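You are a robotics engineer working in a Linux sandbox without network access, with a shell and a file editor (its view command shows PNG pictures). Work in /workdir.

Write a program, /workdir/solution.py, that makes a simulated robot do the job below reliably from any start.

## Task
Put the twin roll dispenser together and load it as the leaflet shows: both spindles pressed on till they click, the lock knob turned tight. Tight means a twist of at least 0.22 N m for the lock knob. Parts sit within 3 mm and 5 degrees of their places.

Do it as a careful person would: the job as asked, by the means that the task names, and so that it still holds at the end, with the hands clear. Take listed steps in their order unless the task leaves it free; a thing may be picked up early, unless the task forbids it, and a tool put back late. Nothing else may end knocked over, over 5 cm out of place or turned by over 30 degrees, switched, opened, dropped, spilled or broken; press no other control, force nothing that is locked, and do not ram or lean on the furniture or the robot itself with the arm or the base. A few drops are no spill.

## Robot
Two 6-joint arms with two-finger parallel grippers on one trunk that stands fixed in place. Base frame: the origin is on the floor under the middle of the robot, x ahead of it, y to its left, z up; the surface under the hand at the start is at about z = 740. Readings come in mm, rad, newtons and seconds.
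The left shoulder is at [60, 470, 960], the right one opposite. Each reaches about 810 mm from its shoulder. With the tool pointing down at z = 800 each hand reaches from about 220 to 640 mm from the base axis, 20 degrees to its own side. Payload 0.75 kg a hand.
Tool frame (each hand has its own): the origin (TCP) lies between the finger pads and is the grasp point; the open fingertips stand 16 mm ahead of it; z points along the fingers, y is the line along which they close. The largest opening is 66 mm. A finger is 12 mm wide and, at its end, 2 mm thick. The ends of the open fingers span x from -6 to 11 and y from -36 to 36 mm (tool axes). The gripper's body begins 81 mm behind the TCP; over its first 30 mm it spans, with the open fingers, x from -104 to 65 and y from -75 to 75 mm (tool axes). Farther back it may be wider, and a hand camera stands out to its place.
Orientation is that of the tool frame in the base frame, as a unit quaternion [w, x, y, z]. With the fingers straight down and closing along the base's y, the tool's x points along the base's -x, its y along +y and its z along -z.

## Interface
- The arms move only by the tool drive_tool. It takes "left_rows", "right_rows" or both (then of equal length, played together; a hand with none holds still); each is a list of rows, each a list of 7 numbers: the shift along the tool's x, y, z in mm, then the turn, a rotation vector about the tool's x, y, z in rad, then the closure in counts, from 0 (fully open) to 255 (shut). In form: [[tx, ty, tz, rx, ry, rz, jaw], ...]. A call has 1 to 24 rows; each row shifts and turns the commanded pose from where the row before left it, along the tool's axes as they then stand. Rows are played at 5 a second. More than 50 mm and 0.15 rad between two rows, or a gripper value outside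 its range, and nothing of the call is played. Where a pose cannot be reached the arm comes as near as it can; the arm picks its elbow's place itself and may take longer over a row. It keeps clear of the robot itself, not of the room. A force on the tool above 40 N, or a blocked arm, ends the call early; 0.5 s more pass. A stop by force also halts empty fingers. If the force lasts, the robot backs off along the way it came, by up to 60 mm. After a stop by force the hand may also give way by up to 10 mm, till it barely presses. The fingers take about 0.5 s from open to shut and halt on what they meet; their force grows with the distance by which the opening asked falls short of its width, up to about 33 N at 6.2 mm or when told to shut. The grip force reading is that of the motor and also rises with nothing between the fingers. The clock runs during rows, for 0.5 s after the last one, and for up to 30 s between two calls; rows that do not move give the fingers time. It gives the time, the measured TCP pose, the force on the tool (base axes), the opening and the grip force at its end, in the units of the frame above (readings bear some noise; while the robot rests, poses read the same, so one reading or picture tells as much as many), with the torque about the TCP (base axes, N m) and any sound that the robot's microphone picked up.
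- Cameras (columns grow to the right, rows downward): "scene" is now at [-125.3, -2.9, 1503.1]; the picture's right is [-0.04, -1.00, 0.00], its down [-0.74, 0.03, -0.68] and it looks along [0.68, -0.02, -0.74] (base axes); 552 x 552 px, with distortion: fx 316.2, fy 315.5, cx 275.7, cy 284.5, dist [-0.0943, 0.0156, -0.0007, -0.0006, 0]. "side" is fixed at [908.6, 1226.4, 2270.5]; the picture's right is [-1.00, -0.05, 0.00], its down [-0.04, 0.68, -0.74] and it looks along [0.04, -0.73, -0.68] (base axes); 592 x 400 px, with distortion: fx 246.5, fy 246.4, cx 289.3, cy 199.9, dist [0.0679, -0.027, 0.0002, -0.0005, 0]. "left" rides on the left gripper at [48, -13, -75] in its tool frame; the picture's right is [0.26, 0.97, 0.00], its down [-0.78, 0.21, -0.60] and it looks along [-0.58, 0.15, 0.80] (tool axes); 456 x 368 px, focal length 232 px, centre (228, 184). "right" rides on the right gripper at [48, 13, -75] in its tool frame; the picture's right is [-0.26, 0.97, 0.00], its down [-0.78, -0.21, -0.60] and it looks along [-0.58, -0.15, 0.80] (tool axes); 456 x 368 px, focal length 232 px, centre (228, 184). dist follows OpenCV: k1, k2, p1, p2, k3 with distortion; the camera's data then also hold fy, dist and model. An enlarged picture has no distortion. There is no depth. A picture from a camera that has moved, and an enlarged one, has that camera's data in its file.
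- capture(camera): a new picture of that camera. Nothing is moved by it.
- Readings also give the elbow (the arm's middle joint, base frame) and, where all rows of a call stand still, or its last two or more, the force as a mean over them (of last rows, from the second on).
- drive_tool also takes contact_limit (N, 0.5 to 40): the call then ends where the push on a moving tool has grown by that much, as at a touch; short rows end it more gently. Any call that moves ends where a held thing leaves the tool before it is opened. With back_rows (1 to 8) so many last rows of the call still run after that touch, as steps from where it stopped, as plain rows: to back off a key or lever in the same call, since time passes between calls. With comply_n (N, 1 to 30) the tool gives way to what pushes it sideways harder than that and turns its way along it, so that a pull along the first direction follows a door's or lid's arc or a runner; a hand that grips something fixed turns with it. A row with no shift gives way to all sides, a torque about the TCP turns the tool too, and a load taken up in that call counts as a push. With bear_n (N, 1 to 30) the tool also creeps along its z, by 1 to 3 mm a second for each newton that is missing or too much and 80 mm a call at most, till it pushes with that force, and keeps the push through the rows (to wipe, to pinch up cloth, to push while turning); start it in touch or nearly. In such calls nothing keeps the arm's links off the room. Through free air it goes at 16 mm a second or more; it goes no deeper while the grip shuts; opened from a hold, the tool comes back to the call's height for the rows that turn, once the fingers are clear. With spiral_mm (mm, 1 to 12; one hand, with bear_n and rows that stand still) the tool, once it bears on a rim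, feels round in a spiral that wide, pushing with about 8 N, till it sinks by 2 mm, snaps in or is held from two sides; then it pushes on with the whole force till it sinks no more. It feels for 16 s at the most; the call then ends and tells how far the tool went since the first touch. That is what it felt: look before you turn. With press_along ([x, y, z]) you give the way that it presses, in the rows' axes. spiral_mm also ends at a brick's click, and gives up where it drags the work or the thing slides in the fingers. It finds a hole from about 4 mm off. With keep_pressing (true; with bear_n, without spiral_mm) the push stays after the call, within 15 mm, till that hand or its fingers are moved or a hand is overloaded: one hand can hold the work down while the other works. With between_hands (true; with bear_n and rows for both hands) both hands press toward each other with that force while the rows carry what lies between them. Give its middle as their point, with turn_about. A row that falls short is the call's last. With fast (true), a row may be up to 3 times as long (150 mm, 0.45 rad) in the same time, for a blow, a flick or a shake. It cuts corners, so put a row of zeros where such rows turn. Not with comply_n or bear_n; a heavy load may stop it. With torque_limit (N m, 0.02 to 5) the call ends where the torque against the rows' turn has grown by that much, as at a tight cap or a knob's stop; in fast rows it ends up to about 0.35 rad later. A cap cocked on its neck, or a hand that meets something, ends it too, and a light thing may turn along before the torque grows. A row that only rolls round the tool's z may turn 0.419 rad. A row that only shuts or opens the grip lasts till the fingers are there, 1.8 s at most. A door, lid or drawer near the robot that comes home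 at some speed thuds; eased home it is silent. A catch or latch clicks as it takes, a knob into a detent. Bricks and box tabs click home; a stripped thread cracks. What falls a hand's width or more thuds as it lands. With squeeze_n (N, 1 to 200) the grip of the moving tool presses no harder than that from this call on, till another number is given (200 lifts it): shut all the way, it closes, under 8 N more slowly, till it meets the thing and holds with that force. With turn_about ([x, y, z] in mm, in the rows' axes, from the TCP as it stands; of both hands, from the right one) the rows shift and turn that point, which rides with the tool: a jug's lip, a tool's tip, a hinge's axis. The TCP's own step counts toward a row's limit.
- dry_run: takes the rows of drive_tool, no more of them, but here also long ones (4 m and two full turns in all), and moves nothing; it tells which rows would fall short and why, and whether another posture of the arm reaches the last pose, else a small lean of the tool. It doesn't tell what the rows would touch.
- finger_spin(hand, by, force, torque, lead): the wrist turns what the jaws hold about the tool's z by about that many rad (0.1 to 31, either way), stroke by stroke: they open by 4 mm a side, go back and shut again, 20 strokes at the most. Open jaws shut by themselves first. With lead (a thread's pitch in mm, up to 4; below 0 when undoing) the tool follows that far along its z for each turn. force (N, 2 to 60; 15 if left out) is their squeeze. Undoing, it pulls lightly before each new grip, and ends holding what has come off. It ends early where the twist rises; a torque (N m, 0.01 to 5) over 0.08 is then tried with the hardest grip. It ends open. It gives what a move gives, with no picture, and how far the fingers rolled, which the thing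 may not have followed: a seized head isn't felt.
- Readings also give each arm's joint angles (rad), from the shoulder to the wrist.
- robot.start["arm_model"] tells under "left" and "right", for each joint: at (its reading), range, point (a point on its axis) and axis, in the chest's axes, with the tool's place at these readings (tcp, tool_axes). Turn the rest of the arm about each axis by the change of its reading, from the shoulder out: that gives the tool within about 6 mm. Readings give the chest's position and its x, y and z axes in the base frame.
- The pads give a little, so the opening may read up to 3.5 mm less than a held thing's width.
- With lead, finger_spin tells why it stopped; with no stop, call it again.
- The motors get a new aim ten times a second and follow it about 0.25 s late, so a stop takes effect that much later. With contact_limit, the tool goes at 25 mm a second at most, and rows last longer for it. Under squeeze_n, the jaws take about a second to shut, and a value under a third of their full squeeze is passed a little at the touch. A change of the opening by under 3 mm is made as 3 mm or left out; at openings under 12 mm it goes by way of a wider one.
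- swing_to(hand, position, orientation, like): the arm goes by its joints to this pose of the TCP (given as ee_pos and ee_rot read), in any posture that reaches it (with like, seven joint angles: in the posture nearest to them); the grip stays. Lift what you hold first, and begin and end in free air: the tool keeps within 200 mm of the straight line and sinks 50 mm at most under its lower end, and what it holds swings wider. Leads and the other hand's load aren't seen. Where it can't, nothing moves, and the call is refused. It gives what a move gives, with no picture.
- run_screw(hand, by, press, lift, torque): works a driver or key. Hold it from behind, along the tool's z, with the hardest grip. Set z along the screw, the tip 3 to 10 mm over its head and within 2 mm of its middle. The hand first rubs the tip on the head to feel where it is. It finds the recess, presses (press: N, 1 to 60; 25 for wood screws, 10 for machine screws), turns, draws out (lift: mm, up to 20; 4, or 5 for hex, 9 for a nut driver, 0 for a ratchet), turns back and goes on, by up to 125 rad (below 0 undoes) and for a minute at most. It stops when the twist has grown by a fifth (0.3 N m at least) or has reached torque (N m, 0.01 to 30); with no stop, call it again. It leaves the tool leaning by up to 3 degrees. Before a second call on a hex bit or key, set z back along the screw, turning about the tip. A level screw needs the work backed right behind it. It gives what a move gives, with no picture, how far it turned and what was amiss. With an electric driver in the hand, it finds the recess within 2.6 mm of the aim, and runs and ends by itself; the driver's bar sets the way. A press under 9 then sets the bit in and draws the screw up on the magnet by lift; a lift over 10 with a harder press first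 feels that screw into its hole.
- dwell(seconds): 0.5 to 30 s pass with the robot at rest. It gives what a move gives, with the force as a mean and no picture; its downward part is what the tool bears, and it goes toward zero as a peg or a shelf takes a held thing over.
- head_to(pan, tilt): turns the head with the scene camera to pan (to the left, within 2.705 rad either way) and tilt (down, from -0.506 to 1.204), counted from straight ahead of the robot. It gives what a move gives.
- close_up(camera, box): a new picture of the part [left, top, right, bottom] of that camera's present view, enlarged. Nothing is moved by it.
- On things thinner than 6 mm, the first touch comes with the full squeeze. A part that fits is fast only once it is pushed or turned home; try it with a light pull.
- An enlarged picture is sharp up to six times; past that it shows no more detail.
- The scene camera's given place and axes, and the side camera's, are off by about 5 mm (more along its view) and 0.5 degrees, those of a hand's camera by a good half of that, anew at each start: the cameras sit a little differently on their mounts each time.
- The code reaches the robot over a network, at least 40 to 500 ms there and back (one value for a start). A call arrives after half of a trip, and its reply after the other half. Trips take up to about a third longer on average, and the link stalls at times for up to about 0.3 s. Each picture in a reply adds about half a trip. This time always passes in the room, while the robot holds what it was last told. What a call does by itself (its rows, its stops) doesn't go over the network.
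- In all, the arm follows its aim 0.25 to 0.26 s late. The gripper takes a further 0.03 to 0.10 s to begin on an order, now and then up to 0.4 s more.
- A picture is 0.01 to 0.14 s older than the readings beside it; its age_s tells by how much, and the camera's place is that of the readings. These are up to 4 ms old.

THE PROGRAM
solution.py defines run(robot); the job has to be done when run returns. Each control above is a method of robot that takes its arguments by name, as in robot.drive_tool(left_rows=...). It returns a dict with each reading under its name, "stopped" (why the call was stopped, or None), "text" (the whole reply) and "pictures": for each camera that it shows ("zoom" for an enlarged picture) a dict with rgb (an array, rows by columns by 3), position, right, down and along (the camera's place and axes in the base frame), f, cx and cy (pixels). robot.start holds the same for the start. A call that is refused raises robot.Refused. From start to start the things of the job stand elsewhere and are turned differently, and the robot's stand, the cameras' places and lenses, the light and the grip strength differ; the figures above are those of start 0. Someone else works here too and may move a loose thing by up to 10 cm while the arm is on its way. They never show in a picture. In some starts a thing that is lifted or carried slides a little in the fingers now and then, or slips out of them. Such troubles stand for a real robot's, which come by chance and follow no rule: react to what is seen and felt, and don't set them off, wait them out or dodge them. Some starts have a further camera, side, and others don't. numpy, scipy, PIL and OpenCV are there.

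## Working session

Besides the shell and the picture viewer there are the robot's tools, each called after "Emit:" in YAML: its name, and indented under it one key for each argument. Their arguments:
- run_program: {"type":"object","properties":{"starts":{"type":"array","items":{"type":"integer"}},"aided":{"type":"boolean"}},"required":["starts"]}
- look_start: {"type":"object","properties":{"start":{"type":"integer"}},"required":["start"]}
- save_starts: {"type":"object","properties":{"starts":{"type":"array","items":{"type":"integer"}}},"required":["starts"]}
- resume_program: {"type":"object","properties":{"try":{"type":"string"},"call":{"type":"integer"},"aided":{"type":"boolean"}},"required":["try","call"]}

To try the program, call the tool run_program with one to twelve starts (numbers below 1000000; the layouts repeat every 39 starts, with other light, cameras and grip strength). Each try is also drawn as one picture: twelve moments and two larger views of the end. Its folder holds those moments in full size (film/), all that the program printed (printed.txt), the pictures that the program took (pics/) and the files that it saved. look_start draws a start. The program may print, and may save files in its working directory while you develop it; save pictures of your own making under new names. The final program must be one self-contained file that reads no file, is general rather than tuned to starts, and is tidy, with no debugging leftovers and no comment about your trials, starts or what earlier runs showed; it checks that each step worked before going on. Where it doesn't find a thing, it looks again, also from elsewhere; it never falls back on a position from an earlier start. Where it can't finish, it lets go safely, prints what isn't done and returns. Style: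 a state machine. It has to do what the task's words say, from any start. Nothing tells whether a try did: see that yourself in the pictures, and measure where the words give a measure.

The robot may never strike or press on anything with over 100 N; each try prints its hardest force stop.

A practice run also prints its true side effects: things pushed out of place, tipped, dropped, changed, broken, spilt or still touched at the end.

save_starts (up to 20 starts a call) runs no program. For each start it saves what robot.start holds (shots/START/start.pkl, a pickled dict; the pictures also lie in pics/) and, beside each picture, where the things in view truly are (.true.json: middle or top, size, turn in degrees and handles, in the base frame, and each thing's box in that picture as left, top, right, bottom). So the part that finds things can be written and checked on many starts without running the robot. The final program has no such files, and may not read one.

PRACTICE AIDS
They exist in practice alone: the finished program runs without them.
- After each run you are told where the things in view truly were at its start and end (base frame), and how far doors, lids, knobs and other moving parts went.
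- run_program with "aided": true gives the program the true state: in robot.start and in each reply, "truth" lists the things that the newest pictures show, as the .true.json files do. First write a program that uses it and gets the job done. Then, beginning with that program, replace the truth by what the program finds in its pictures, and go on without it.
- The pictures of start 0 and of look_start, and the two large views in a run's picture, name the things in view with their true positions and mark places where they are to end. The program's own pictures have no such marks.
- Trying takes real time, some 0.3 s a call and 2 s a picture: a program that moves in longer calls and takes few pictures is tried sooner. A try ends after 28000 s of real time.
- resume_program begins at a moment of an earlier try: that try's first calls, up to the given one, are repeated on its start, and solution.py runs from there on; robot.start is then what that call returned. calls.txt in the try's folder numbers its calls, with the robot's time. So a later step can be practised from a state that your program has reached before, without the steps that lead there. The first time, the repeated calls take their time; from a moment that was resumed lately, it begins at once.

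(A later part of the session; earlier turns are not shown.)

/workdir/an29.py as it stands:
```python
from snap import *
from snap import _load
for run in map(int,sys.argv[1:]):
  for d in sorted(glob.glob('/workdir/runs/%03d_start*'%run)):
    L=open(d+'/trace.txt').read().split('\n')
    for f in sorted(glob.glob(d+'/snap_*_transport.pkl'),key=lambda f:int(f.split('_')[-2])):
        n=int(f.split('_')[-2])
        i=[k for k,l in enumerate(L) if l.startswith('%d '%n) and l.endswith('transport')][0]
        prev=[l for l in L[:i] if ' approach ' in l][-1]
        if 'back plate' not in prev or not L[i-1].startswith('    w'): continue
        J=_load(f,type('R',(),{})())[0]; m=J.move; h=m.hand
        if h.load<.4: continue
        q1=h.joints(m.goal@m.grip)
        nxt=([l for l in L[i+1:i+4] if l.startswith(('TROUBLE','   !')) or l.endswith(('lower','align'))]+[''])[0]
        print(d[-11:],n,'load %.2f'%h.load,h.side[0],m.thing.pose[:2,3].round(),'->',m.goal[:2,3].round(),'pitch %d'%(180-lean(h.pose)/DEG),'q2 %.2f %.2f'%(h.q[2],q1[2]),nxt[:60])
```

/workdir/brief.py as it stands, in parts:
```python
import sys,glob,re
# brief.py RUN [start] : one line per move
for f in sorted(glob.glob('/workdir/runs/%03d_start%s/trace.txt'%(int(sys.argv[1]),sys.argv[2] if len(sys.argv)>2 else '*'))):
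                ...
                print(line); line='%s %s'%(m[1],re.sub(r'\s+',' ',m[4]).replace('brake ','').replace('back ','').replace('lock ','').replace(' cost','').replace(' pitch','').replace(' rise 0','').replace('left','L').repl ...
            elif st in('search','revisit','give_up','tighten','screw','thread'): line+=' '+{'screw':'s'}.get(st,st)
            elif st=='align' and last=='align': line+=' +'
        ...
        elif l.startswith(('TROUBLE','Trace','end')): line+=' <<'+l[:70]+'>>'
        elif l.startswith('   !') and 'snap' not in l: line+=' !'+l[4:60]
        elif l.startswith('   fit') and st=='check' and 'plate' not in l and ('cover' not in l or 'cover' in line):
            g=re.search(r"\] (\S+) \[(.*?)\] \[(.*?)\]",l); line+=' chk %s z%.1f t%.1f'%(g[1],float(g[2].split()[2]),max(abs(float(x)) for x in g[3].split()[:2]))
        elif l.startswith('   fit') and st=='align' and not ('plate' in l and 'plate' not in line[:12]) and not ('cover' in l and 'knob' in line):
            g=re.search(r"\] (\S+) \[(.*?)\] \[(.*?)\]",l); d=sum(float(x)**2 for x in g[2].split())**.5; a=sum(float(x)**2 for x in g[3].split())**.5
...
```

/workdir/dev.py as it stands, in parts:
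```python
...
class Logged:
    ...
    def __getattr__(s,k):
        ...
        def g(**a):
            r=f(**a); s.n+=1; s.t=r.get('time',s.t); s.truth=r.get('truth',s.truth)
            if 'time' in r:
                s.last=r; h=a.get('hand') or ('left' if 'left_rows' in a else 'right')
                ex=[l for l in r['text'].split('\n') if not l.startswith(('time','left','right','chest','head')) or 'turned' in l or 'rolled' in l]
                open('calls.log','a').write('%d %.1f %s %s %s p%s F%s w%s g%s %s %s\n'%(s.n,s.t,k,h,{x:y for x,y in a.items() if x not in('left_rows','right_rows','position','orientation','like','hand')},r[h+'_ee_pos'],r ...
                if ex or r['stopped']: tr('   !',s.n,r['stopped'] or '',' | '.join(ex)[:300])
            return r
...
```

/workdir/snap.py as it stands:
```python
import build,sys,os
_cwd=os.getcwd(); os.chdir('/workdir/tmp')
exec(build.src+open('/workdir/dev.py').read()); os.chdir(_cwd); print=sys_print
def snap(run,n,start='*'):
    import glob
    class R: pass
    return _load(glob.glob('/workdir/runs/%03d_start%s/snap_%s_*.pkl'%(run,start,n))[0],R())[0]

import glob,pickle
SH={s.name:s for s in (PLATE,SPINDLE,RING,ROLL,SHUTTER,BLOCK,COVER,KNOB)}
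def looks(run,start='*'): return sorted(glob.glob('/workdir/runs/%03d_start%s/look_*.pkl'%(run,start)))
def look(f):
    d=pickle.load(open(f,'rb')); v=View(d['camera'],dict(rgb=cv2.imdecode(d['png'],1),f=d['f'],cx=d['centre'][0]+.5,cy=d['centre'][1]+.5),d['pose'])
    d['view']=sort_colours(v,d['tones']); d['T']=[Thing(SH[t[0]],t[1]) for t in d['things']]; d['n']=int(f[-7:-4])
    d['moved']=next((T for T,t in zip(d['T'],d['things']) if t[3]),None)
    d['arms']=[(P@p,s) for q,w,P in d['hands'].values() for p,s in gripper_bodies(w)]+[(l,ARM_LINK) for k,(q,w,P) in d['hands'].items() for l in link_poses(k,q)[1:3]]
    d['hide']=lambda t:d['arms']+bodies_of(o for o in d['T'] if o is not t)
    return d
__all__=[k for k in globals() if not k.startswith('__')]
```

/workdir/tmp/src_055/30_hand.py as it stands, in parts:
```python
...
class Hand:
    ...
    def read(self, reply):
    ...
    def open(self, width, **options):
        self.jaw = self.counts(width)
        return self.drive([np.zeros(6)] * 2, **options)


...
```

Emit:
run_program:
  starts: [41,42,45,48,50,54,55,61,62,63,72,77]
  aided: true

```text
start 41: the program ran to its end; ended at 1245 s after 687 calls; force stops 0; side effects: none; picture: runs/057_start41/film.png
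truly, at the start (base frame, mm): back plate middle [574.0, -114.0, 811.0], turned -108.0 degrees; dispenser cover middle [618.0, -429.0, 805.0], turned -51.0 degrees; shutter middle [352.0, -260.0, 793.0], turned -109.0 degrees; brake ring middle [453.0, 163.0, 745.0], turned 73.0 degrees; pink toilet roll middle [572.0, 126.0, 789.0], turned -157.0 degrees; brake ring middle [467.0, 371.0, 745.0], turned -163.0 degrees; pink toilet roll middle [598.0, 417.0, 789.0], turned 132.0 degrees; lock knob middle [358.0, -359.0, 751.0], turned 51.0 degrees; roll spindle middle [412.0, 49.0, 758.0], turned 57.0 degrees; roll spindle middle [343.0, -73.0, 758.0], turned 109.0 degrees; slotted block middle [352.0, -260.0, 754.0], turned -109.0 degrees
truly, at the end (base frame, mm): back plate middle [408.0, -24.0, 811.0], turned -100.0 degrees; dispenser cover middle [408.0, -24.0, 809.0], turned -100.0 degrees; shutter middle [340.0, -60.0, 789.0], turned -100.0 degrees; brake ring middle [398.0, -86.0, 749.0], turned 108.0 degrees; pink toilet roll middle [400.0, -87.0, 803.0], turned 65.0 degrees; brake ring middle [419.0, 38.0, 749.0], turned 6.0 degrees; pink toilet roll middle [416.0, 36.0, 803.0], turned 81.0 degrees; lock knob middle [408.0, -24.0, 886.0], turned -54.0 degrees; roll spindle middle [419.0, 38.0, 796.0], turned 27.0 degrees; roll spindle middle [398.0, -86.0, 796.0], turned -161.0 degrees
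TROUBLE the right hand was stopped: stopped in row 10 (right hand): the held thing left the tool; the commanded pose is now the measured one
end 687 calls 1245s sim 1210s real seated 9

start 42: the program ran to its end; ended at 1391 s after 663 calls; force stops 9, the hardest at 40 N; side effects: none; picture: runs/057_start42/film.png
truly, at the start (base frame, mm): back plate middle [585.0, -69.0, 811.0], turned 72.0 degrees; dispenser cover middle [609.0, -390.0, 805.0], turned -132.0 degrees; shutter middle [343.0, -99.0, 793.0], turned -116.0 degrees; brake ring middle [483.0, 466.0, 745.0], turned -105.0 degrees; pink toilet roll middle [526.0, 181.0, 789.0], turned -116.0 degrees; brake ring middle [327.0, 312.0, 745.0], turned 115.0 degrees; pink toilet roll middle [539.0, 343.0, 789.0], turned -82.0 degrees; lock knob middle [381.0, -313.0, 751.0], turned -162.0 degrees; roll spindle middle [327.0, 106.0, 758.0], turned -127.0 degrees; roll spindle middle [437.0, 32.0, 758.0], turned 92.0 degrees; slotted block middle [343.0, -99.0, 754.0], turned -116.0 degrees
truly, at the end (base frame, mm): back plate middle [481.0, -91.0, 811.0], turned 100.0 degrees; dispenser cover middle [481.0, -91.0, 809.0], turned 100.0 degrees; shutter middle [537.0, -35.0, 789.0], turned 100.0 degrees; brake ring middle [471.0, -29.0, 749.0], turned -141.0 degrees; pink toilet roll middle [491.0, -155.0, 803.0], turned 60.0 degrees; brake ring middle [492.0, -153.0, 749.0], turned 67.0 degrees; pink toilet roll middle [470.0, -27.0, 803.0], turned -90.0 degrees; lock knob middle [481.0, -91.0, 886.0], turned -136.0 degrees; roll spindle middle [471.0, -29.0, 796.0], turned 12.0 degrees; roll spindle middle [492.0, -153.0, 796.0], turned 42.0 degrees
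TROUBLE the left hand was stopped: stopped in row 16 (left hand): the force on the tool passed its limit at 40 N (the readings are from after the stop); the commanded pose is now the measured one
TROUBLE the left hand was stopped: stopped in row 16 (left hand): the force on the tool passed its limit at 40 N (the readings are from after the stop); the commanded pose is now the measured one
TROUBLE the left hand was stopped: stopped in row 17 (left hand): the force on the tool passed its limit at 40 N (the readings are from after the stop); the commanded pose is now the measured one
TROUBLE the left hand was stopped: stopped in row 16 (left hand): the force on the tool passed its limit at 40 N (the readings are from after the stop); the commanded pose is now the measured one
end 663 calls 1389s sim 1226s real seated 9

start 45: the program ran to its end; ended at 1282 s after 687 calls; force stops 0; side effects: none; picture: runs/057_start45/film.png
truly, at the start (base frame, mm): back plate middle [437.0, -133.0, 811.0], turned -87.0 degrees; dispenser cover middle [623.0, -477.0, 805.0], turned 153.0 degrees; shutter middle [379.0, -375.0, 793.0], turned -107.0 degrees; brake ring middle [418.0, 306.0, 745.0], turned -64.0 degrees; pink toilet roll middle [618.0, 144.0, 789.0], turned -81.0 degrees; brake ring middle [338.0, 72.0, 745.0], turned 87.0 degrees; pink toilet roll middle [555.0, 295.0, 789.0], turned 18.0 degrees; lock knob middle [311.0, -280.0, 751.0], turned 39.0 degrees; roll spindle middle [600.0, -173.0, 758.0], turned 63.0 degrees; roll spindle middle [592.0, 4.0, 758.0], turned 74.0 degrees; slotted block middle [379.0, -375.0, 754.0], turned -107.0 degrees
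truly, at the end (base frame, mm): back plate middle [387.0, -62.0, 811.0], turned -87.0 degrees; dispenser cover middle [387.0, -62.0, 809.0], turned -87.0 degrees; shutter middle [328.0, -111.0, 789.0], turned 93.0 degrees; brake ring middle [383.0, 1.0, 749.0], turned -105.0 degrees; pink toilet roll middle [392.0, -126.0, 803.0], turned 6.0 degrees; brake ring middle [390.0, -124.0, 749.0], turned -149.0 degrees; pink toilet roll middle [384.0, 2.0, 803.0], turned -44.0 degrees; lock knob middle [387.0, -62.0, 886.0], turned 60.0 degrees; roll spindle middle [390.0, -125.0, 796.0], turned -64.0 degrees; roll spindle middle [383.0, 1.0, 796.0], turned -68.0 degrees
end 687 calls 1282s sim 1222s real seated 9

start 48: the program ran to its end; ended at 1577 s after 793 calls; force stops 0; side effects: none; picture: runs/057_start48/film.png
truly, at the start (base frame, mm): back plate middle [583.0, -27.0, 811.0], turned 105.0 degrees; dispenser cover middle [556.0, -342.0, 805.0], turned -93.0 degrees; shutter middle [417.0, -237.0, 793.0], turned -99.0 degrees; brake ring middle [359.0, 72.0, 745.0], turned -32.0 degrees; pink toilet roll middle [494.0, 230.0, 789.0], turned 84.0 degrees; brake ring middle [575.0, 467.0, 745.0], turned 85.0 degrees; pink toilet roll middle [679.0, 294.0, 789.0], turned 160.0 degrees; lock knob middle [330.0, -229.0, 751.0], turned -162.0 degrees; roll spindle middle [414.0, -96.0, 758.0], turned -61.0 degrees; roll spindle middle [374.0, 319.0, 758.0], turned -71.0 degrees; slotted block middle [417.0, -237.0, 754.0], turned -99.0 degrees
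truly, at the end (base frame, mm): back plate middle [445.0, -91.0, 811.0], turned -173.0 degrees; dispenser cover middle [446.0, -91.0, 809.0], turned -173.0 degrees; shutter middle [392.0, -35.0, 789.0], turned -173.0 degrees; brake ring middle [508.0, -84.0, 749.0], turned -70.0 degrees; pink toilet roll middle [506.0, -83.0, 803.0], turned -164.0 degrees; brake ring middle [383.0, -98.0, 749.0], turned -179.0 degrees; pink toilet roll middle [381.0, -100.0, 803.0], turned 138.0 degrees; lock knob middle [445.0, -91.0, 886.0], turned -61.0 degrees; roll spindle middle [508.0, -83.0, 796.0], turned 29.0 degrees; roll spindle middle [383.0, -98.0, 796.0], turned 142.0 degrees
TROUBLE the shutter does not stand in its slot
end 793 calls 1575s sim 1422s real seated 9

start 50: the program ran to its end; ended at 1278 s after 636 calls; force stops 0; side effects: none; picture: runs/057_start50/film.png
truly, at the start (base frame, mm): back plate middle [556.0, -72.0, 811.0], turned 175.0 degrees; dispenser cover middle [445.0, -435.0, 805.0], turned -86.0 degrees; shutter middle [429.0, -238.0, 793.0], turned -77.0 degrees; brake ring middle [348.0, 350.0, 745.0], turned -145.0 degrees; pink toilet roll middle [422.0, 184.0, 789.0], turned -169.0 degrees; brake ring middle [428.0, 490.0, 745.0], turned 75.0 degrees; pink toilet roll middle [569.0, 444.0, 789.0], turned -15.0 degrees; lock knob middle [329.0, -160.0, 751.0], turned -167.0 degrees; roll spindle middle [353.0, 44.0, 758.0], turned 111.0 degrees; roll spindle middle [551.0, 165.0, 758.0], turned 132.0 degrees; slotted block middle [429.0, -238.0, 754.0], turned -77.0 degrees
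truly, at the end (base frame, mm): back plate middle [388.0, 67.0, 811.0], turned -85.0 degrees; dispenser cover middle [388.0, 68.0, 809.0], turned -85.0 degrees; shutter middle [333.0, 16.0, 789.0], turned 95.0 degrees; brake ring middle [394.0, 4.0, 749.0], turned 11.0 degrees; pink toilet roll middle [396.0, 2.0, 803.0], turned -88.0 degrees; brake ring middle [383.0, 130.0, 749.0], turned 123.0 degrees; pink toilet roll middle [381.0, 129.0, 803.0], turned 23.0 degrees; lock knob middle [388.0, 67.0, 886.0], turned 62.0 degrees; roll spindle middle [383.0, 130.0, 796.0], turned 25.0 degrees; roll spindle middle [393.0, 4.0, 796.0], turned 169.0 degrees
end 636 calls 1277s sim 1231s real seated 9

start 54: the program ran to its end; ended at 873 s after 473 calls; force stops 0; side effects: dp spindle1 is still touched; picture: runs/057_start54/film.png
truly, at the start (base frame, mm): back plate middle [494.0, -212.0, 811.0], turned 8.0 degrees; dispenser cover middle [574.0, -526.0, 805.0], turned 143.0 degrees; shutter middle [331.0, -389.0, 793.0], turned -107.0 degrees; brake ring middle [348.0, 188.0, 745.0], turned 150.0 degrees; pink toilet roll middle [575.0, 19.0, 789.0], turned -161.0 degrees; brake ring middle [504.0, 272.0, 745.0], turned -139.0 degrees; pink toilet roll middle [692.0, 221.0, 789.0], turned -84.0 degrees; lock knob middle [292.0, -215.0, 751.0], turned 90.0 degrees; roll spindle middle [323.0, 67.0, 758.0], turned 95.0 degrees; roll spindle middle [451.0, 123.0, 758.0], turned 102.0 degrees; slotted block middle [331.0, -389.0, 754.0], turned -107.0 degrees
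truly, at the end (base frame, mm): back plate middle [408.0, 64.0, 811.0], turned 48.0 degrees; dispenser cover middle [574.0, -526.0, 805.0], turned 143.0 degrees; shutter middle [331.0, -389.0, 793.0], turned -107.0 degrees; brake ring middle [571.0, 495.0, 745.0], turned 90.0 degrees; pink toilet roll middle [575.0, 19.0, 789.0], turned -161.0 degrees; brake ring middle [504.0, 272.0, 745.0], turned -139.0 degrees; pink toilet roll middle [692.0, 221.0, 789.0], turned -84.0 degrees; lock knob middle [292.0, -215.0, 751.0], turned 90.0 degrees; roll spindle middle [449.0, 163.0, 796.0], turned 61.0 degrees; roll spindle middle [575.0, 333.0, 834.0], turned -77.0 degrees; wrapped toilet roll middle [892.0, 330.0, 789.0], turned -130.0 degrees; wrapped toilet roll middle [880.0, 450.0, 789.0], turned -90.0 degrees; slotted block middle [331.0, -389.0, 754.0], turned -107.0 degrees
TROUBLE there is no way to fit the spindle
TROUBLE there is no way to fit the spindle
TROUBLE there is no way to fit the spindle
TROUBLE there is no way to fit the spindle
end 473 calls 873s sim 923s real seated 0

start 55: the program ran to its end; ended at 2373 s after 1101 calls; force stops 0; side effects: none; picture: runs/057_start55/film.png
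truly, at the start (base frame, mm): back plate middle [573.0, -250.0, 811.0], turned 77.0 degrees; dispenser cover middle [522.0, -609.0, 805.0], turned 7.0 degrees; shutter middle [396.0, -404.0, 793.0], turned -79.0 degrees; brake ring middle [490.0, -62.0, 745.0], turned -87.0 degrees; pink toilet roll middle [461.0, 257.0, 789.0], turned -145.0 degrees; brake ring middle [363.0, 123.0, 745.0], turned 57.0 degrees; pink toilet roll middle [656.0, 274.0, 789.0], turned 12.0 degrees; lock knob middle [289.0, -591.0, 751.0], turned 150.0 degrees; roll spindle middle [473.0, 34.0, 758.0], turned -22.0 degrees; roll spindle middle [333.0, 237.0, 758.0], turned -112.0 degrees; slotted block middle [396.0, -404.0, 754.0], turned -79.0 degrees
truly, at the end (base frame, mm): back plate middle [438.0, -93.0, 811.0], turned -1.0 degrees; dispenser cover middle [522.0, -609.0, 805.0], turned 7.0 degrees; shutter middle [486.0, -156.0, 795.0], turned 179.0 degrees; brake ring middle [501.0, -94.0, 749.0], turned -174.0 degrees; pink toilet roll middle [376.0, -95.0, 803.0], turned 153.0 degrees; brake ring middle [375.0, -92.0, 749.0], turned 102.0 degrees; pink toilet roll middle [502.0, -97.0, 803.0], turned 53.0 degrees; lock knob middle [289.0, -591.0, 751.0], turned 150.0 degrees; roll spindle middle [501.0, -94.0, 796.0], turned 20.0 degrees; roll spindle middle [375.0, -92.0, 796.0], turned -165.0 degrees; slotted block middle [394.0, -404.0, 754.0], turned -78.0 degrees
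TROUBLE the shutter does not show
TROUBLE the shutter does not show
TROUBLE the shutter does not show
TROUBLE the shutter does not show
end 1101 calls 2372s sim 1676s real seated 6

start 61: the program ran to its end; ended at 1583 s after 753 calls; force stops 0; side effects: none; picture: runs/057_start61/film.png
truly, at the start (base frame, mm): back plate middle [569.0, -138.0, 811.0], turned 87.0 degrees; dispenser cover middle [575.0, -592.0, 805.0], turned 117.0 degrees; shutter middle [375.0, -367.0, 793.0], turned -118.0 degrees; brake ring middle [433.0, 159.0, 745.0], turned -82.0 degrees; pink toilet roll middle [620.0, 107.0, 789.0], turned -85.0 degrees; brake ring middle [463.0, 58.0, 745.0], turned -131.0 degrees; pink toilet roll middle [627.0, 271.0, 789.0], turned 47.0 degrees; lock knob middle [589.0, -309.0, 751.0], turned -104.0 degrees; roll spindle middle [375.0, -198.0, 758.0], turned 62.0 degrees; roll spindle middle [350.0, -92.0, 758.0], turned -29.0 degrees; slotted block middle [375.0, -367.0, 754.0], turned -118.0 degrees
truly, at the end (base frame, mm): back plate middle [392.0, -43.0, 811.0], turned -91.0 degrees; dispenser cover middle [393.0, -43.0, 809.0], turned -91.0 degrees; shutter middle [330.0, -87.0, 789.0], turned -91.0 degrees; brake ring middle [391.0, -106.0, 749.0], turned -145.0 degrees; pink toilet roll middle [392.0, 20.0, 803.0], turned 2.0 degrees; brake ring middle [394.0, 20.0, 749.0], turned -41.0 degrees; pink toilet roll middle [391.0, -104.0, 803.0], turned -55.0 degrees; lock knob middle [392.0, -43.0, 886.0], turned 56.0 degrees; roll spindle middle [391.0, -106.0, 796.0], turned -155.0 degrees; roll spindle middle [394.0, 20.0, 796.0], turned 97.0 degrees; slotted block middle [374.0, -367.0, 754.0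], turned -118.0 degrees
end 753 calls 1581s sim 1354s real seated 9

start 62: the program ran to its end; ended at 1164 s after 608 calls; force stops 0; side effects: none; picture: runs/057_start62/film.png
truly, at the start (base frame, mm): back plate middle [527.0, -20.0, 811.0], turned 177.0 degrees; dispenser cover middle [525.0, -262.0, 805.0], turned 119.0 degrees; shutter middle [331.0, -174.0, 793.0], turned -79.0 degrees; brake ring middle [466.0, 115.0, 745.0], turned 83.0 degrees; pink toilet roll middle [505.0, 226.0, 789.0], turned 166.0 degrees; brake ring middle [389.0, 271.0, 745.0], turned -110.0 degrees; pink toilet roll middle [577.0, 373.0, 789.0], turned 156.0 degrees; lock knob middle [330.0, -361.0, 751.0], turned -180.0 degrees; roll spindle middle [364.0, 164.0, 758.0], turned -151.0 degrees; roll spindle middle [311.0, 7.0, 758.0], turned 161.0 degrees; slotted block middle [331.0, -174.0, 754.0], turned -79.0 degrees
truly, at the end (base frame, mm): back plate middle [343.0, -581.0, 811.0], turned -95.0 degrees; dispenser cover middle [344.0, -581.0, 809.0], turned -95.0 degrees; shutter middle [278.0, -622.0, 789.0], turned 85.0 degrees; pink toilet roll middle [350.0, -520.0, 803.0], turned -48.0 degrees; brake ring middle [349.0, -518.0, 749.0], turned -95.0 degrees; pink toilet roll middle [338.0, -645.0, 803.0], turned -107.0 degrees; lock knob middle [343.0, -581.0, 886.0], turned -72.0 degrees; roll spindle middle [348.0, -518.0, 796.0], turned 147.0 degrees
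end 608 calls 1163s sim 1148s real seated 9

start 63: the program ran to its end; ended at 1870 s after 841 calls; force stops 0; side effects: none; picture: runs/057_start63/film.png
truly, at the start (base frame, mm): back plate middle [524.0, -126.0, 811.0], turned -86.0 degrees; dispenser cover middle [552.0, -465.0, 805.0], turned 70.0 degrees; shutter middle [318.0, -263.0, 793.0], turned -75.0 degrees; brake ring middle [281.0, 150.0, 745.0], turned 35.0 degrees; pink toilet roll middle [534.0, 94.0, 789.0], turned -79.0 degrees; brake ring middle [358.0, 54.0, 745.0], turned 71.0 degrees; pink toilet roll middle [392.0, 354.0, 789.0], turned -36.0 degrees; lock knob middle [385.0, -400.0, 751.0], turned -27.0 degrees; roll spindle middle [374.0, 177.0, 758.0], turned 82.0 degrees; roll spindle middle [640.0, 394.0, 758.0], turned 100.0 degrees; slotted block middle [318.0, -263.0, 754.0], turned -75.0 degrees
truly, at the end (base frame, mm): back plate middle [392.0, -47.0, 811.0], turned -174.0 degrees; dispenser cover middle [392.0, -47.0, 809.0], turned -174.0 degrees; shutter middle [339.0, 9.0, 789.0], turned 6.0 degrees; brake ring middle [330.0, -54.0, 749.0], turned -19.0 degrees; pink toilet roll middle [331.0, -56.0, 803.0], turned -16.0 degrees; brake ring middle [455.0, -40.0, 749.0], turned -148.0 degrees; pink toilet roll middle [454.0, -39.0, 803.0], turned -117.0 degrees; lock knob middle [392.0, -47.0, 886.0], turned 178.0 degrees; roll spindle middle [455.0, -40.0, 796.0], turned -60.0 degrees; roll spindle middle [329.0, -54.0, 796.0], turned 141.0 degrees
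TROUBLE the shutter does not stand in its slot
TROUBLE the shutter does not stand in its slot
end 841 calls 1868s sim 1582s real seated 9

start 72: the program ran to its end; ended at 1191 s after 627 calls; force stops 0; side effects: none; picture: runs/057_start72/film.png
truly, at the start (base frame, mm): back plate middle [527.0, 39.0, 811.0], turned 17.0 degrees; dispenser cover middle [596.0, -408.0, 805.0], turned -41.0 degrees; shutter middle [509.0, -192.0, 793.0], turned -91.0 degrees; brake ring middle [331.0, 124.0, 745.0], turned -94.0 degrees; pink toilet roll middle [624.0, 263.0, 789.0], turned -74.0 degrees; brake ring middle [384.0, 443.0, 745.0], turned 171.0 degrees; pink toilet roll middle [534.0, 462.0, 789.0], turned 173.0 degrees; lock knob middle [368.0, -191.0, 751.0], turned -42.0 degrees; roll spindle middle [298.0, -8.0, 758.0], turned -80.0 degrees; roll spindle middle [365.0, 285.0, 758.0], turned -22.0 degrees; slotted block middle [509.0, -192.0, 754.0], turned -91.0 degrees
truly, at the end (base frame, mm): back plate middle [394.0, -25.0, 811.0], turned -89.0 degrees; dispenser cover middle [394.0, -25.0, 809.0], turned -90.0 degrees; shutter middle [334.0, -72.0, 789.0], turned 91.0 degrees; brake ring middle [395.0, -88.0, 749.0], turned -124.0 degrees; pink toilet roll middle [392.0, 39.0, 803.0], turned -175.0 degrees; brake ring middle [394.0, 38.0, 749.0], turned 156.0 degrees; pink toilet roll middle [395.0, -88.0, 803.0], turned 10.0 degrees; lock knob middle [394.0, -25.0, 886.0], turned 114.0 degrees; roll spindle middle [393.0, 38.0, 796.0], turned 151.0 degrees; roll spindle middle [395.0, -88.0, 796.0], turned -75.0 degrees
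end 627 calls 1190s sim 1113s real seated 9

start 77: the program ran to its end; ended at 1276 s after 618 calls; force stops 0; side effects: none; picture: runs/057_start77/film.png
truly, at the start (base frame, mm): back plate middle [469.0, 15.0, 811.0], turned 3.0 degrees; dispenser cover middle [596.0, -435.0, 805.0], turned 42.0 degrees; shutter middle [341.0, -145.0, 793.0], turned -91.0 degrees; brake ring middle [351.0, 428.0, 745.0], turned 44.0 degrees; pink toilet roll middle [575.0, 217.0, 789.0], turned 0.0 degrees; brake ring middle [400.0, 269.0, 745.0], turned -114.0 degrees; pink toilet roll middle [552.0, 457.0, 789.0], turned 142.0 degrees; lock knob middle [354.0, -317.0, 751.0], turned -109.0 degrees; roll spindle middle [323.0, 177.0, 792.0], turned -91.0 degrees; roll spindle middle [432.0, 167.0, 758.0], turned 6.0 degrees; slotted block middle [341.0, -145.0, 754.0], turned -91.0 degrees
truly, at the end (base frame, mm): back plate middle [462.0, -74.0, 811.0], turned -68.0 degrees; dispenser cover middle [462.0, -74.0, 809.0], turned -68.0 degrees; shutter middle [422.0, -140.0, 789.0], turned 112.0 degrees; brake ring middle [486.0, -131.0, 749.0], turned 126.0 degrees; pink toilet roll middle [437.0, -15.0, 803.0], turned -111.0 degrees; brake ring middle [438.0, -15.0, 749.0], turned -152.0 degrees; pink toilet roll middle [484.0, -132.0, 803.0], turned 1.0 degrees; lock knob middle [462.0, -74.0, 886.0], turned -76.0 degrees; roll spindle middle [438.0, -15.0, 796.0], turned -114.0 degrees; roll spindle middle [485.0, -132.0, 796.0], turned 37.0 degrees
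end 618 calls 1274s sim 1161s real seated 9
```

```bash
cd /workdir; python3 - <<'E'
import re
s=open('brief.py').read()
s=s.replace("elif l.startswith('   fit') and st=='check' and","elif 0 and l.startswith('   fit') and st=='check' and").replace("elif l.startswith('   fit') and st=='align' and","elif 0 and l.startswith('   fit') and st=='align' and").replace("st in('search',","st in('orient','search',")
open('brief.py','w').write(s)
E
for s in 54 55 42; do python3 brief.py 57 $s | sed 's/the left hand was stopped: stopped in row/L stop/g; s/ stops so far: [0-9], the hardest at 40 N//g' | cut -c1-260 | head -24; done; python3 an29.py 57
```

```text
== 057_start54

58  ring L [570. 495.] 3.0 0->0:
84  spindle L [439. 374.97] 4.1 5->5:
110  spindle L [349. 254.97] 4.3 5->5: <<TROUBLE the spindle is no longer where it was>>
123  spindle L [278. 480.] 4.3 5->5:
151  plate R [405. 60.] 15.3 25->25:
179  spindle L 1.1 45->45: ! 191 stopped in row 5 (left hand): the held thing left t <<TROUBLE L stop 5 (left hand): the h>> search
226  spindle L 1.2 44->45:.............. <<TROUBLE the spindle does not find its way on>>................................... <<TROUBLE the spindle does not find its way on>> <<TROUBLE there is no way to fit the spindle>> <<TROUBLE there is no way to fit the sp
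== 057_start55

58  ring L [465. 405.] 3.0 0->0:
82  spindle L [330. 457.] 4.6 21->21:
106  plate R [450. 90.] 17.3 40->40:
131  spindle L 1.2 46->45:..
171  spindle L 1.5 46->45:..
216  ring L 0.4 0->0 rise 9:..
255  ring L 2.6 30->30 rise 21:..
312  roll L 1.0 0->0 rise 26:..
353  roll L [525. 390.] 5.1 15->15:
381  roll L 1.0 0->0 rise 26:..
419  plate L [435. -90.] 2.3 40->40:
443  shutter R 0.2 20->20:....... <<TROUBLE the shutter does not stand in its slot>>........ <<TROUBLE the shutter does not sit in its place>> search <<TROUBLE the shutter does not show>> search <<TROUBLE the shutter does not show>> search <<TROUBLE the shutte
== 057_start42

58  ring L [405. 210.] 3.0 0->0:
83  plate L [420. 465.] 18.0 54->54: ! 94 stopped in row 15 (left hand): the force on the tool <<TROUBLE L stop 15 (left hand): the >> ! 95 stopped in row 13 (left hand): the force on the tool <<TROUBLE L stop 13 (left hand): the >> ! 96 stopped in row 14 (lef
128  spindle L 1.1 35->54: ! 129  ! 130  ! 131  ! 134  ! 135  ! 136  ! 137  ! 138  ! 139  ! 140  ! 141  ! 144  ! 145  ! 146  ! 147  ! 148  ! 151  ! 152  ! 153 . ! 154 . ! 155  ! 156  ! 158  ! 159  ! 160  ! 161  ! 162  ! 163 
167  spindle L 2.6 21->75: ! 168  ! 169  ! 170  ! 173  ! 174  ! 175  ! 176  ! 177  ! 178  ! 179  ! 180  ! 183  ! 184  ! 187  ! 188 . ! 189 . ! 190 . ! 191 . ! 192  ! 193  ! 195  ! 196  ! 197  ! 198  ! 199  ! 200  ! 201 
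205  ring L 0.4 0->0 rise 9: ! 206  ! 207  ! 210  ! 211  ! 212  ! 213  ! 214  ! 215  ! 216  ! 217  ! 220  ! 221  ! 224  ! 225  ! 226  ! 227 . ! 228 . ! 229  ! 230  ! 231  ! 232  ! 233  ! 234  ! 235  ! 236  ! 237  ! 238  ! 239  ! 240  ! 241  ! 242  ! 243  ! 244
250  ring L 0.5 10->10 rise 9: ! 251  ! 252  ! 255  ! 256  ! 257  ! 258  ! 259  ! 260  ! 261  ! 264  ! 265  ! 266  ! 269  ! 270 . ! 271 . ! 272 . ! 273  ! 274  ! 275  ! 276  ! 277  ! 278  ! 279  ! 280  ! 281  ! 282  ! 283  ! 284  ! 285  ! 286  ! 287  ! 288  ! 
296  roll L 1.0 0->0 rise 26: ! 297  ! 298  ! 301  ! 302  ! 303  ! 304  ! 305  ! 306  ! 307  ! 308  ! 309  ! 310  ! 311  ! 312  ! 315  ! 316  ! 317  ! 320  ! 321  ! 322  ! 323  ! 324 . ! 325 . ! 326  ! 327  ! 328  ! 329  ! 330  ! 331  ! 332  ! 333  ! 334  ! 33
343  roll L 1.0 0->0 rise 26: ! 344  ! 345  ! 348  ! 349  ! 350  ! 351  ! 352  ! 353  ! 354  ! 355  ! 356  ! 359  ! 360  ! 361  ! 362  ! 363  ! 366  ! 367 . ! 368 . ! 369  ! 370  ! 371  ! 372  ! 373  ! 374  ! 375  ! 376  ! 377  ! 378  ! 379 
384  shutter L 0.6 29->30: ! 385  ! 386  ! 387  ! 390  ! 391  ! 392  ! 393  ! 394  ! 395  ! 396  ! 397  ! 398  ! 401  ! 402  ! 403  ! 406 . ! 407 . ! 408 . ! 409 . ! 410 . ! 411 . ! 412 . ! 415  ! 416  ! 417  ! 418  ! 419 
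424  plate L [480. -90.] 9.0 54->54: ! 425  ! 426  ! 429  ! 430  ! 431  ! 432  ! 433  ! 434  ! 435  ! 436  ! 437  ! 438  ! 439  ! 440  ! 441  ! 442  ! 443  ! 444  ! 445  ! 446  orient ! 451  ! 452 
453  cover R [ 540. -480.] 3.2 0->0: ! 454  ! 455  ! 458  ! 459  ! 460  ! 461  ! 462  ! 463  ! 464  ! 465  ! 466  ! 467  ! 468  ! 469  ! 470  ! 471  ! 472  ! 473  ! 474 
478  cover R 0.2 20->20: ! 479  ! 480  ! 483  ! 484  ! 485  ! 486  ! 487  ! 488  ! 489  ! 492  ! 493  ! 494  ! 495  ! 496  ! 499  ! 500  ! 501  ! 502  ! 503  ! 504  ! 505  ! 506  ! 507  ! 508  ! 509  ! 510  ! 511  ! 512  ! 513  ! 514  ! 515  ! 516 . ! 517 . ! 
534  knob R 0.4 0->0: ! 535  ! 536  ! 539  ! 540  ! 541  ! 542  ! 543  ! 544  ! 545  ! 548  ! 549  ! 550  ! 551  ! 554  thread ! 555  ! 556  ! 557  ! 558  ! 559  ! 560  ! 561  ! 562  ! 563  ! 564  ! 565  ! 566  ! 569  ! 570  ! 571  ! 573  ! 574  s ! 575  ! 576
057_start41 431 load 0.71 l [404. 129.] -> [405. -30.] pitch 24 q2 1.75 1.10 432 789s lower
057_start42 434 load 0.74 l [535. 491.] -> [480. -90.] pitch 54 q2 2.10 1.18    ! 435  stops so far: 9, the hardest at 40 N
057_start45 450 load 0.71 r [396.  55.] -> [390. -60.] pitch 25 q2 1.06 1.65 451 858s lower
057_start48 369 load 0.59 l [448. 462.] -> [450. -75.] pitch 40 q2 1.56 1.05 372 741s lower
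057_start55 430 load 0.71 l [458.  91.] -> [435. -90.] pitch 39 q2 1.68 1.04 431 795s lower
057_start61 423 load 0.59 l [439. 124.] -> [390. -45.] pitch 20 q2 1.31 0.97 424 895s lower
057_start62 362 load 0.71 l [392. 477.] -> [360.  30.] pitch 4 q2 2.02 1.21 364 683s lower
057_start62 388 load 0.71 r [362.  30.] -> [ 345. -585.] pitch 19 q2 1.19 2.09 391 746s lower
057_start63 415 load 0.59 l [345.  94.] -> [390. -45.] pitch 19 q2 1.68 1.02 420 950s lower
057_start63 449 load 0.59 r [394. -44.] -> [390. -45.] pitch 4 q2 1.14 1.16 450 1022s lower
057_start72 333 load 0.59 l [451.  89.] -> [390. -30.] pitch 19 q2 1.00 0.93 338 638s lower
057_start77 376 load 0.71 l [524. 379.] -> [465. -75.] pitch 40 q2 2.06 1.02 378 756s lower
```

```bash
cd /workdir; sed -i "s/if not l.startswith(('time','left','right','chest','head'))/if not l.startswith(('time','left','right','chest','head','stops so far'))/" dev.py; sed -i "s/elif l.startswith('   !') and 'snap' not in l/elif l.startswith('   !') and 'snap' not in l and not re.match(r'   ! \\\\d+  stops so far[^|]*$',l)/" brief.py; awk '/^179 /,/^262 /' runs/057_start54/trace.txt | cut -c1-150 | head -75; grep "^18[5-9] \|^19[0-3] " runs/057_start54/calls.log | cut -c1-170
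```

```text
179 333s check
179 333s choose
179 333s approach spindle left seat cost 1.1 pitch 45->45 rise 0
   fit spindle ['l', 's'] 0.74 [0.14 0.38 0.  ] [ 0.    0.   -0.04]
183 348s grip
    w 34.30
188 357s transport
   ! 191 stopped in row 5 (left hand): the held thing left the tool; the commanded pose is now the measured one stopped in row 5 (left hand): the held
TROUBLE the left hand was stopped: stopped in row 5 (left hand): the held thing left the tool; the commanded pose is now the measured one
191 369s recover
193 372s survey
   fit spindle ['s'] 0.15 [-1.1   5.09  0.  ] [-0.   -0.   -0.19]
200 382s check
200 382s choose
200 382s search
226 463s choose
226 463s approach spindle left seat cost 1.2 pitch 44->45 rise 0
   fit spindle ['l', 's'] 0.77 [0.4  0.07 0.  ] [ 0.   -0.   -0.11]
230 471s grip
    w 34.30
235 480s transport
237 490s align
   fit back plate ['l', 's'] 0.84 [-0.01 -0.03  0.  ] [0.   0.   0.04]
   fit spindle ['l', 's'] 0.69 [-1.23 -1.24  0.32] [-1.7   1.32 -0.01]
   fit back plate ['l', 's'] 0.80 [-0.03  0.08  0.  ] [ 0.    0.   -0.02]
   fit spindle ['l', 's'] 0.71 [0.03 0.12 0.01] [-0.23  0.07  0.  ]
    align rel [ 1.5  0.3 24.4] [-0.1 -0.5  0.3] F [2.08, -2.3, 14.38] w 34.00
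252 508s enter
    253 p0 to 15 rel [ 1.   0.9 24.1] [-0.2 -0.4  0.8] F [-1.51, 0.28, 20.85] w 34.00
    259 p0 to 15 rel [ 2.1  0.7 23.5] [-0.4 -0.1  0.9] F [-3.42, -0.28, 28.38] w 34.00
    265 p0 to 14 rel [-0.4  0.3 22.6] [-0.7  0.   1.3] F [-0.44, -1.18, 29.21] w 34.00
    271 p0 to 14 rel [ 1.6  0.7 22.6] [-0.7 -0.3  1.3] F [-10.67, 3.16, 28.11] w 34.00
    277 p0 to 14 rel [ 0.7  0.8 21.8] [-0.9 -0.5  1.5] F [2.56, -4.33, 30.31] w 34.00
    283 p0 to 12 rel [-0.9 -0.6 20.5] [-1.2  0.   1.9] F [-3.06, 1.18, 29.42] w 34.00
    289 p0 to 13 rel [ 3.1 -0.2 20.8] [-0.8 -0.3  1.1] F [-7.74, 1.01, 27.12] w 34.00
    290 p0 to 12 rel [ 3.1 -0.1 20.7] [-0.9 -0.4  1.3] F [-9.28, 0.85, 28.06] w 34.00
    296 p0 to 12 rel [-1.2  0.5 19.4] [-0.5 -0.1  1. ] F [-6.53, 3.14, 25.15] w 34.00
    297 p0 to 10 rel [-0.8  0.5 19. ] [-0.8 -0.4  1.5] F [-1.74, 1.02, 28.07] w 34.00
    303 p0 to 12 rel [ 5.1  1.4 19.5] [-0.6 -0.9  1.1] F [-2.54, 0.22, 23.03] w 34.00
    304 p0 to 10 rel [ 5.3  1.  19.2] [-1.1 -1.1  1.5] F [-1.44, -0.71, 26.36] w 34.00
    309 p0 to 11 rel [ 3.5  3.1 19.2] [ 0.2 -0.8  0.6] F [-4.74, -1.71, 19.29] w 34.00
    315 p0 to 10 rel [ 2.   0.2 18.8] [-0.5 -0.8  1. ] F [-6.07, 3.26, 18.43] w 34.00
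TROUBLE the spindle does not find its way on
315 602s recover
315 602s survey
   fit back plate ['s'] 0.89 [2.86 3.32 0.  ] [ 0.    0.   -0.36]
321 610s check
321 610s choose
321 610s transport
322 621s align
   fit back plate ['l', 's'] 0.91 [-0.05 -0.01  0.  ] [0.   0.   0.02]
   fit spindle ['l', 's'] 0.69 [-0.26 -0.12  0.19] [ 0.06 -0.02  0.  ]
   fit back plate ['l', 's'] 0.78 [0.03 0.06 0.  ] [0.   0.   0.05]
   fit spindle ['l', 's'] 0.62 [0.15 0.24 0.15] [0.18 0.12 0.  ]
   fit spindle ['l', 's'] 0.63 [ 2.43  4.69 -0.45] [10.82 -5.32 -0.08]
   fit spindle ['l', 's'] 0.63 [-2.13 -4.21 -0.32] [-10.45   5.57   0.09]
   fit spindle ['l', 's'] 0.27 [-0.51 -2.24 -1.05] [ 4.14 -1.96 -0.08]
   fit spindle ['l', 's'] 0.20 [-2.98 -3.82 -2.58] [-9.96  5.68  0.24]
   fit spindle ['l', 's'] 0.63 [ 0.16  0.27 10.07] [0.18 0.14 0.  ]
   fit spindle ['l', 's'] 0.63 [2.45 4.72 9.47] [10.82 -5.29 -0.09]
   fit spindle ['l', 's'] 0.49 [-2.24 -4.18  5.73] [-10.31   5.5    0.09]
   fit spindle ['l', 's'] 0.27 [ 0.48 -1.05  8.62] [ 5.72 -3.02 -0.  ]
   fit spindle ['l', 's'] 0.15 [-1.31 -1.16 -1.14] [-5.4   3.01  0.12]
    align rel [ 0.2 -0.4 22.9] [-0.1 -0.   0.2] F [8.33, -4.25, -3.58] w 34.00
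334 634s enter
    335 p0 to 14 rel [ 1.3  0.  17.6] [-0.3 -0.4  0.5] F [-3.35, 2.13, 5.06] w 34.00
    336 p0 to 9 rel [ 2.5  1.5 17.3] [-0.3 -0.6  0.8] F [-1.73, 0.55, 8.95] w 34.00
    337 p5 to 12 rel [ 2.4  0.1 16.7] [-0.5 -0.6  0.9] F [2.2, -1.55, 10.84] w 34.00
    343 p0 to 10 rel [ 3.6  1.  18. ] [ 0.1 -0.6  0.4] F [-2.37, 1.19, 8.39] w 34.00
    344 p5 to 13 rel [ 4.   0.  17.1] [-0.1 -0.6  0.4] F [0.06, -0.33, 8.14] w 34.00
    345 p10 to 12 rel [ 3.9 -0.1 16.8] [-0.1 -0.6  0.4] F [-3.03, 0.95, 11.6] w 34.00
    347 p0 to 12 rel [ 1.5  0.5 16.5] [ 0.1 -0.2 -0. ] F [-2.65, 1.66, 7.67] w 34.00
    348 p0 to 9 rel [ 2.7  1.5 16. ] [ 0.2 -0.3  0.1] F [-1.08, 0.54, 8.42] w 34.00
    349 p5 to 11 rel [ 2.8  1.  15.6] [ 0.1 -0.3  0.2] F [-0.43, 0.08, 8.58] w 34.00
    350 p10 to 11 rel [ 2.5  0.8 15.6] [ 0.  -0.2  0.3] F [1.5, -1.25, 10.99] w 34.00
185 351.9 drive_tool left {} p[477.7, 432.3, 783.3] F[-4.0, -0.4, 2.6] w62.6 g0.0  
186 353.5 drive_tool left {} p[476.9, 431.7, 767.4] F[-4.8, -0.7, 2.2] w62.6 g0.0  
187 354.9 drive_tool left {} p[477.4, 431.9, 763.6] F[-5.9, -1.7, 1.7] w62.6 g0.0  
188 356.6 drive_tool left {'squeeze_n': 200.0} p[479.2, 431.9, 763.1] F[-1.2, 0.2, 3.5] w34.3 g32.5  
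189 362.4 drive_tool left {} p[591.6, 392.3, 829.0] F[4.9, -0.1, -3.7] w34.0 g32.9  
190 367.9 drive_tool left {} p[445.9, 187.8, 862.2] F[0.7, -0.8, 1.1] w34.0 g32.2  
191 369.4 drive_tool left {} p[447.9, 127.6, 865.5] F[0.0, 0.5, 2.2] w0.0 g25.4 stopped in row 5 (left hand): the held thing left the tool; the commanded pose is now the 
192 370.9 drive_tool left {} p[447.8, 127.0, 865.4] F[-0.2, -0.6, -1.0] w0.0 g25.6  
193 372.3 drive_tool left {} p[448.2, 126.5, 865.4] F[4.0, -1.6, -1.8] w61.9 g0.1  
```

```bash
cd /workdir; for f in runs/05[3-7]_start*/trace.txt; do awk -v f=$(basename $(dirname $f)) '/ approach /{a=$4" "$5} /^[0-9]+ [0-9]+s [a-z_]+/{st=$3} /TROUBLE.*(left the tool|is not in the hand|not show in the hand)/{print f, a, st, substr($0,9,60)}' $f; done; grep -h "left the tool" runs/05[3-7]_start*/calls.log | cut -c1-90; awk '/^443 /,/ search$/' runs/057_start55/trace.txt | cut -c1-130 | grep -v "fit shutter \['s'\] 0.[0-2]" | head -70
```

```text
054_start0 spindle left transport the left hand was stopped: stopped in row 8 (left hand): the
054_start0 roll left align the roll does not show in the hand
054_start0 roll left survey the left hand was stopped: stopped in row 24 (left hand): th
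054_start1 back plate align the back plate does not show in the hand
054_start2 cover right transport the right hand was stopped: stopped in row 6 (right hand): t
054_start2 cover right transport the right hand was stopped: stopped in row 11 (right hand): 
054_start6 roll left transport the left hand was stopped: stopped in row 8 (left hand): the
054_start7 roll left align the roll does not show in the hand
054_start7 roll left survey the left hand was stopped: stopped in row 24 (left hand): th
055_start14 back plate transport the right hand was stopped: stopped in row 7 (right hand): t
057_start41 back plate transport the right hand was stopped: stopped in row 10 (right hand): 
057_start54 spindle left transport the left hand was stopped: stopped in row 5 (left hand): the
187 327.1 drive_tool left {} p[612.7, 91.9, 864.0] F[0.6, -0.7, -0.1] w0.0 g22.6 stopped i
374 668.3 drive_tool left {} p[555.9, 437.8, 866.1] F[3.1, -0.1, 0.7] w11.5 g0.1 stopped i
462 831.1 drive_tool right {} p[619.7, -429.7, 910.9] F[-0.9, 0.9, 0.6] w0.0 g20.7 stopped
480 870.7 drive_tool right {} p[602.2, -328.6, 938.4] F[5.6, 1.3, 1.8] w0.0 g20.5 stopped 
338 592.7 drive_tool left {} p[604.2, 329.0, 880.5] F[4.9, -1.6, 1.1] w0.4 g0.1 stopped in
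360 712.4 drive_tool left {} p[533.8, 453.1, 868.7] F[1.4, 0.0, 2.5] w15.8 g0.0 stopped in
116 216.2 drive_tool right {} p[561.4, -166.6, 912.8] F[-0.4, -0.8, -0.3] w0.0 g25.9 stopp
120 205.9 drive_tool right {} p[566.5, -95.4, 985.8] F[4.7, 3.1, 2.0] w0.0 g25.9 stopped i
191 369.4 drive_tool left {} p[447.9, 127.6, 865.5] F[0.0, 0.5, 2.2] w0.0 g25.4 stopped in
443 816s check
443 816s choose
443 816s approach shutter right seat cost 0.2 pitch 20->20 rise 0
   fit shutter ['r', 's'] 0.93 [-0.17  0.22 -0.  ] [ 0.04 -0.14  0.16]
447 827s grip
    w 2.90
452 836s transport
454 846s align
   fit back plate ['r', 's'] 0.90 [-0.19 -0.03  0.  ] [ 0.    0.   -0.01]
   fit shutter ['r', 's'] 0.80 [0.34 0.06 1.08] [-0.18  0.76  0.13]
   fit back plate ['r', 's'] 0.85 [-0.02  0.05  0.  ] [0.   0.   0.04]
   fit shutter ['r', 's'] 0.64 [-0.26  0.12 -0.49] [ 0.12  0.31 -0.03]
   fit shutter ['r', 's'] 0.63 [-2.38 -1.5   1.31] [-1.3   3.6  -0.16]
   fit shutter ['r', 's'] 0.61 [9.37 0.02 4.6 ] [ 0.13 -9.77 -0.  ]
   fit shutter ['r', 's'] 0.64 [-13.95   0.05 -13.22] [-0.19 18.99  0.12]
   fit shutter ['r', 's'] 0.29 [6.29 0.76 0.12] [ 0.   -4.19 -0.14]
   fit shutter ['r', 's'] 0.84 [ 0.42 -0.05  0.32] [ 0.   -0.68 -0.04]
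   fit back plate ['r', 's'] 0.86 [-0.01  0.01  0.  ] [ 0.  0. -0.]
   fit shutter ['r', 's'] 0.59 [ 0.91 -0.21  0.49] [-0.22 -0.05 -0.02]
   fit shutter ['r', 's'] 0.64 [-2.53 -1.85  0.4 ] [-1.5   4.01 -0.21]
   fit shutter ['r', 's'] 0.58 [12.05 -0.24  5.02] [ -0.12 -10.25  -0.13]
   fit shutter ['r', 's'] 0.66 [-17.1   -0.25 -14.76] [-0.45 20.28 -0.02]
    align rel [ 0.1 -0.9 20.7] [0.1 0.2 0.1] F [-0.38, -1.39, 1.13] w 2.90
470 864s slot_in
    471 p0 to 20 rel [ 4.7  1.3 21.6] [-0.1 -6.2 -0. ] F [5.39, 6.24, -2.34] w 2.90
    472 p0 to 14 rel [ 4.4  1.4 15.5] [-0.1 -6.2 -0.4] F [0.83, 1.26, 2.52] w 2.90
    473 p0 to 14 rel [ 2.4  1.9 13.3] [ 0.2 -5.9 -0.2] F [0.06, 0.69, 1.52] w 2.90
    474 p0 to 13 rel [-2.6  4.2 14.6] [ 0.3 -6.2 -0.2] F [4.96, 5.24, -2.97] w 2.90
    475 p0 to 10 rel [-3.3  0.7  8.8] [-0.2 -0.  -0.2] F [-4.98, -5.1, 0.4] w 2.90
    476 p0 to -0 rel [ 0.7 -0.5  5.7] [-0.2 -0.3 -0.3] F [-5.53, -4.36, 10.72] w 2.90
    477 p0 to -2 rel [1.7 0.7 5.5] [ 0.  -0.4 -0.1] F [-3.19, -2.81, 10.15] w 2.90
    slot_in rel [-0.8  2.8  5.5] [ 0.  -0.4 -0.1] F [-3.19, -2.81, 10.15] w 2.90
477 877s confirm_slot
   fit back plate ['r', 's'] 0.85 [0.06 0.02 0.  ] [0.   0.   0.02]
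   fit shutter ['r', 's'] 0.77 [-3.37 -0.32 -1.63] [-0.28  3.56 -0.05]
TROUBLE the shutter does not stand in its slot
    confirm_slot rel [-7.   2.1  3.9] [-0.3  3.2 -0.1] F [-3.19, -2.81, 10.15] w 2.90
479 877s recover
479 877s survey
485 887s check
485 887s choose
485 887s transport
487 896s align
   fit back plate ['r', 's'] 0.89 [-0.22 -0.05  0.  ] [ 0.    0.   -0.01]
   fit shutter ['r', 's'] 0.83 [1.9  0.4  7.03] [ 0.14 -2.78  0.33]
   fit back plate ['r', 's'] 0.82 [-0.02  0.04  0.  ] [0.   0.   0.02]
   fit shutter ['r', 's'] 0.65 [ 0.39  0.09 -0.05] [ 0.06 -0.03 -0.01]
   fit shutter ['r', 's'] 0.62 [-3.29 -1.2  -1.3 ] [-1.13  5.32 -0.07]
   fit shutter ['r', 's'] 0.53 [13.08 -0.7   7.03] [ -0.41 -12.17  -0.18]
   fit shutter ['r', 's'] 0.64 [-15.32   0.22 -14.38] [-0.18 19.9   0.26]
   fit shutter ['r', 's'] 0.44 [15.63  0.82  3.93] [  0.61 -12.75  -0.36]
   fit shutter ['r', 's'] 0.85 [ 1.05 -0.02  0.5 ] [ 0.01 -1.01 -0.03]
   fit back plate ['r', 's'] 0.89 [-0.01  0.    0.  ] [ 0.  0. -0.]
   fit shutter ['r', 's'] 0.63 [ 0.72 -0.15  0.53] [-0.17 -0.05  0.11]
   fit shutter ['r', 's'] 0.59 [-3.51 -1.81 -1.  ] [-1.34  4.78 -0.25]
   fit shutter ['r', 's'] 0.60 [12.77 -0.34  5.38] [ -0.13 -10.45  -0.1 ]
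   fit shutter ['r', 's'] 0.67 [-19.29   0.08 -15.51] [-0.22 20.73  0.21]
    align rel [ 0.4 -0.4 21.2] [-0.2  0.1 -0. ] F [-4.51, -4.16, -0.06] w 2.90
502 913s slot_in
    503 p0 to 20 rel [ 3.5  0.7 20. ] [ 0.  -5.8 -0.1] F [5.78, 5.9, -2.24] w 2.90
    504 p0 to 14 rel [ 4.1  1.5 14.7] [ 0.3 -5.9 -0.2] F [0.83, 0.92, 2.2] w 2.90
    505 p0 to 13 rel [-3.   1.3 13.7] [-0.  -6.2 -0.1] F [5.32, 5.66, -2.15] w 2.90
    506 p0 to 10 rel [-4.2  0.8 10. ] [-0.1  0.1  0.1] F [-5.15, -4.78, 0.14] w 2.90
    507 p0 to 1 rel [ 0.9 -0.1  2.9] [ 0.1 -0.1 -0. ] F [0.77, 1.23, 2.33] w 2.90
    508 p0 to -2 rel [ 2.3 -0.9  1.7] [ 0.1 -0.2 -0.1] F [0.22, 0.37, 5.59] w 2.90
    509 p0 to -2 rel [ 2.6 -1.   1.8] [ 0.  -0.4 -0.1] F [-0.33, -0.88, 6.29] w 2.90
    510 p5 to -2 rel [ 2.7 -0.5  1.7] [ 0.1 -0.4 -0. ] F [-2.02, -2.2, 9.31] w 2.90
    slot_in rel [-0.1  1.   1.7] [ 0.1 -0.4 -0. ] F [-2.02, -2.2, 9.31] w 2.90
510 928s confirm_slot
   fit back plate ['r', 's'] 0.85 [0.09 0.04 0.  ] [0.   0.   0.04]
```

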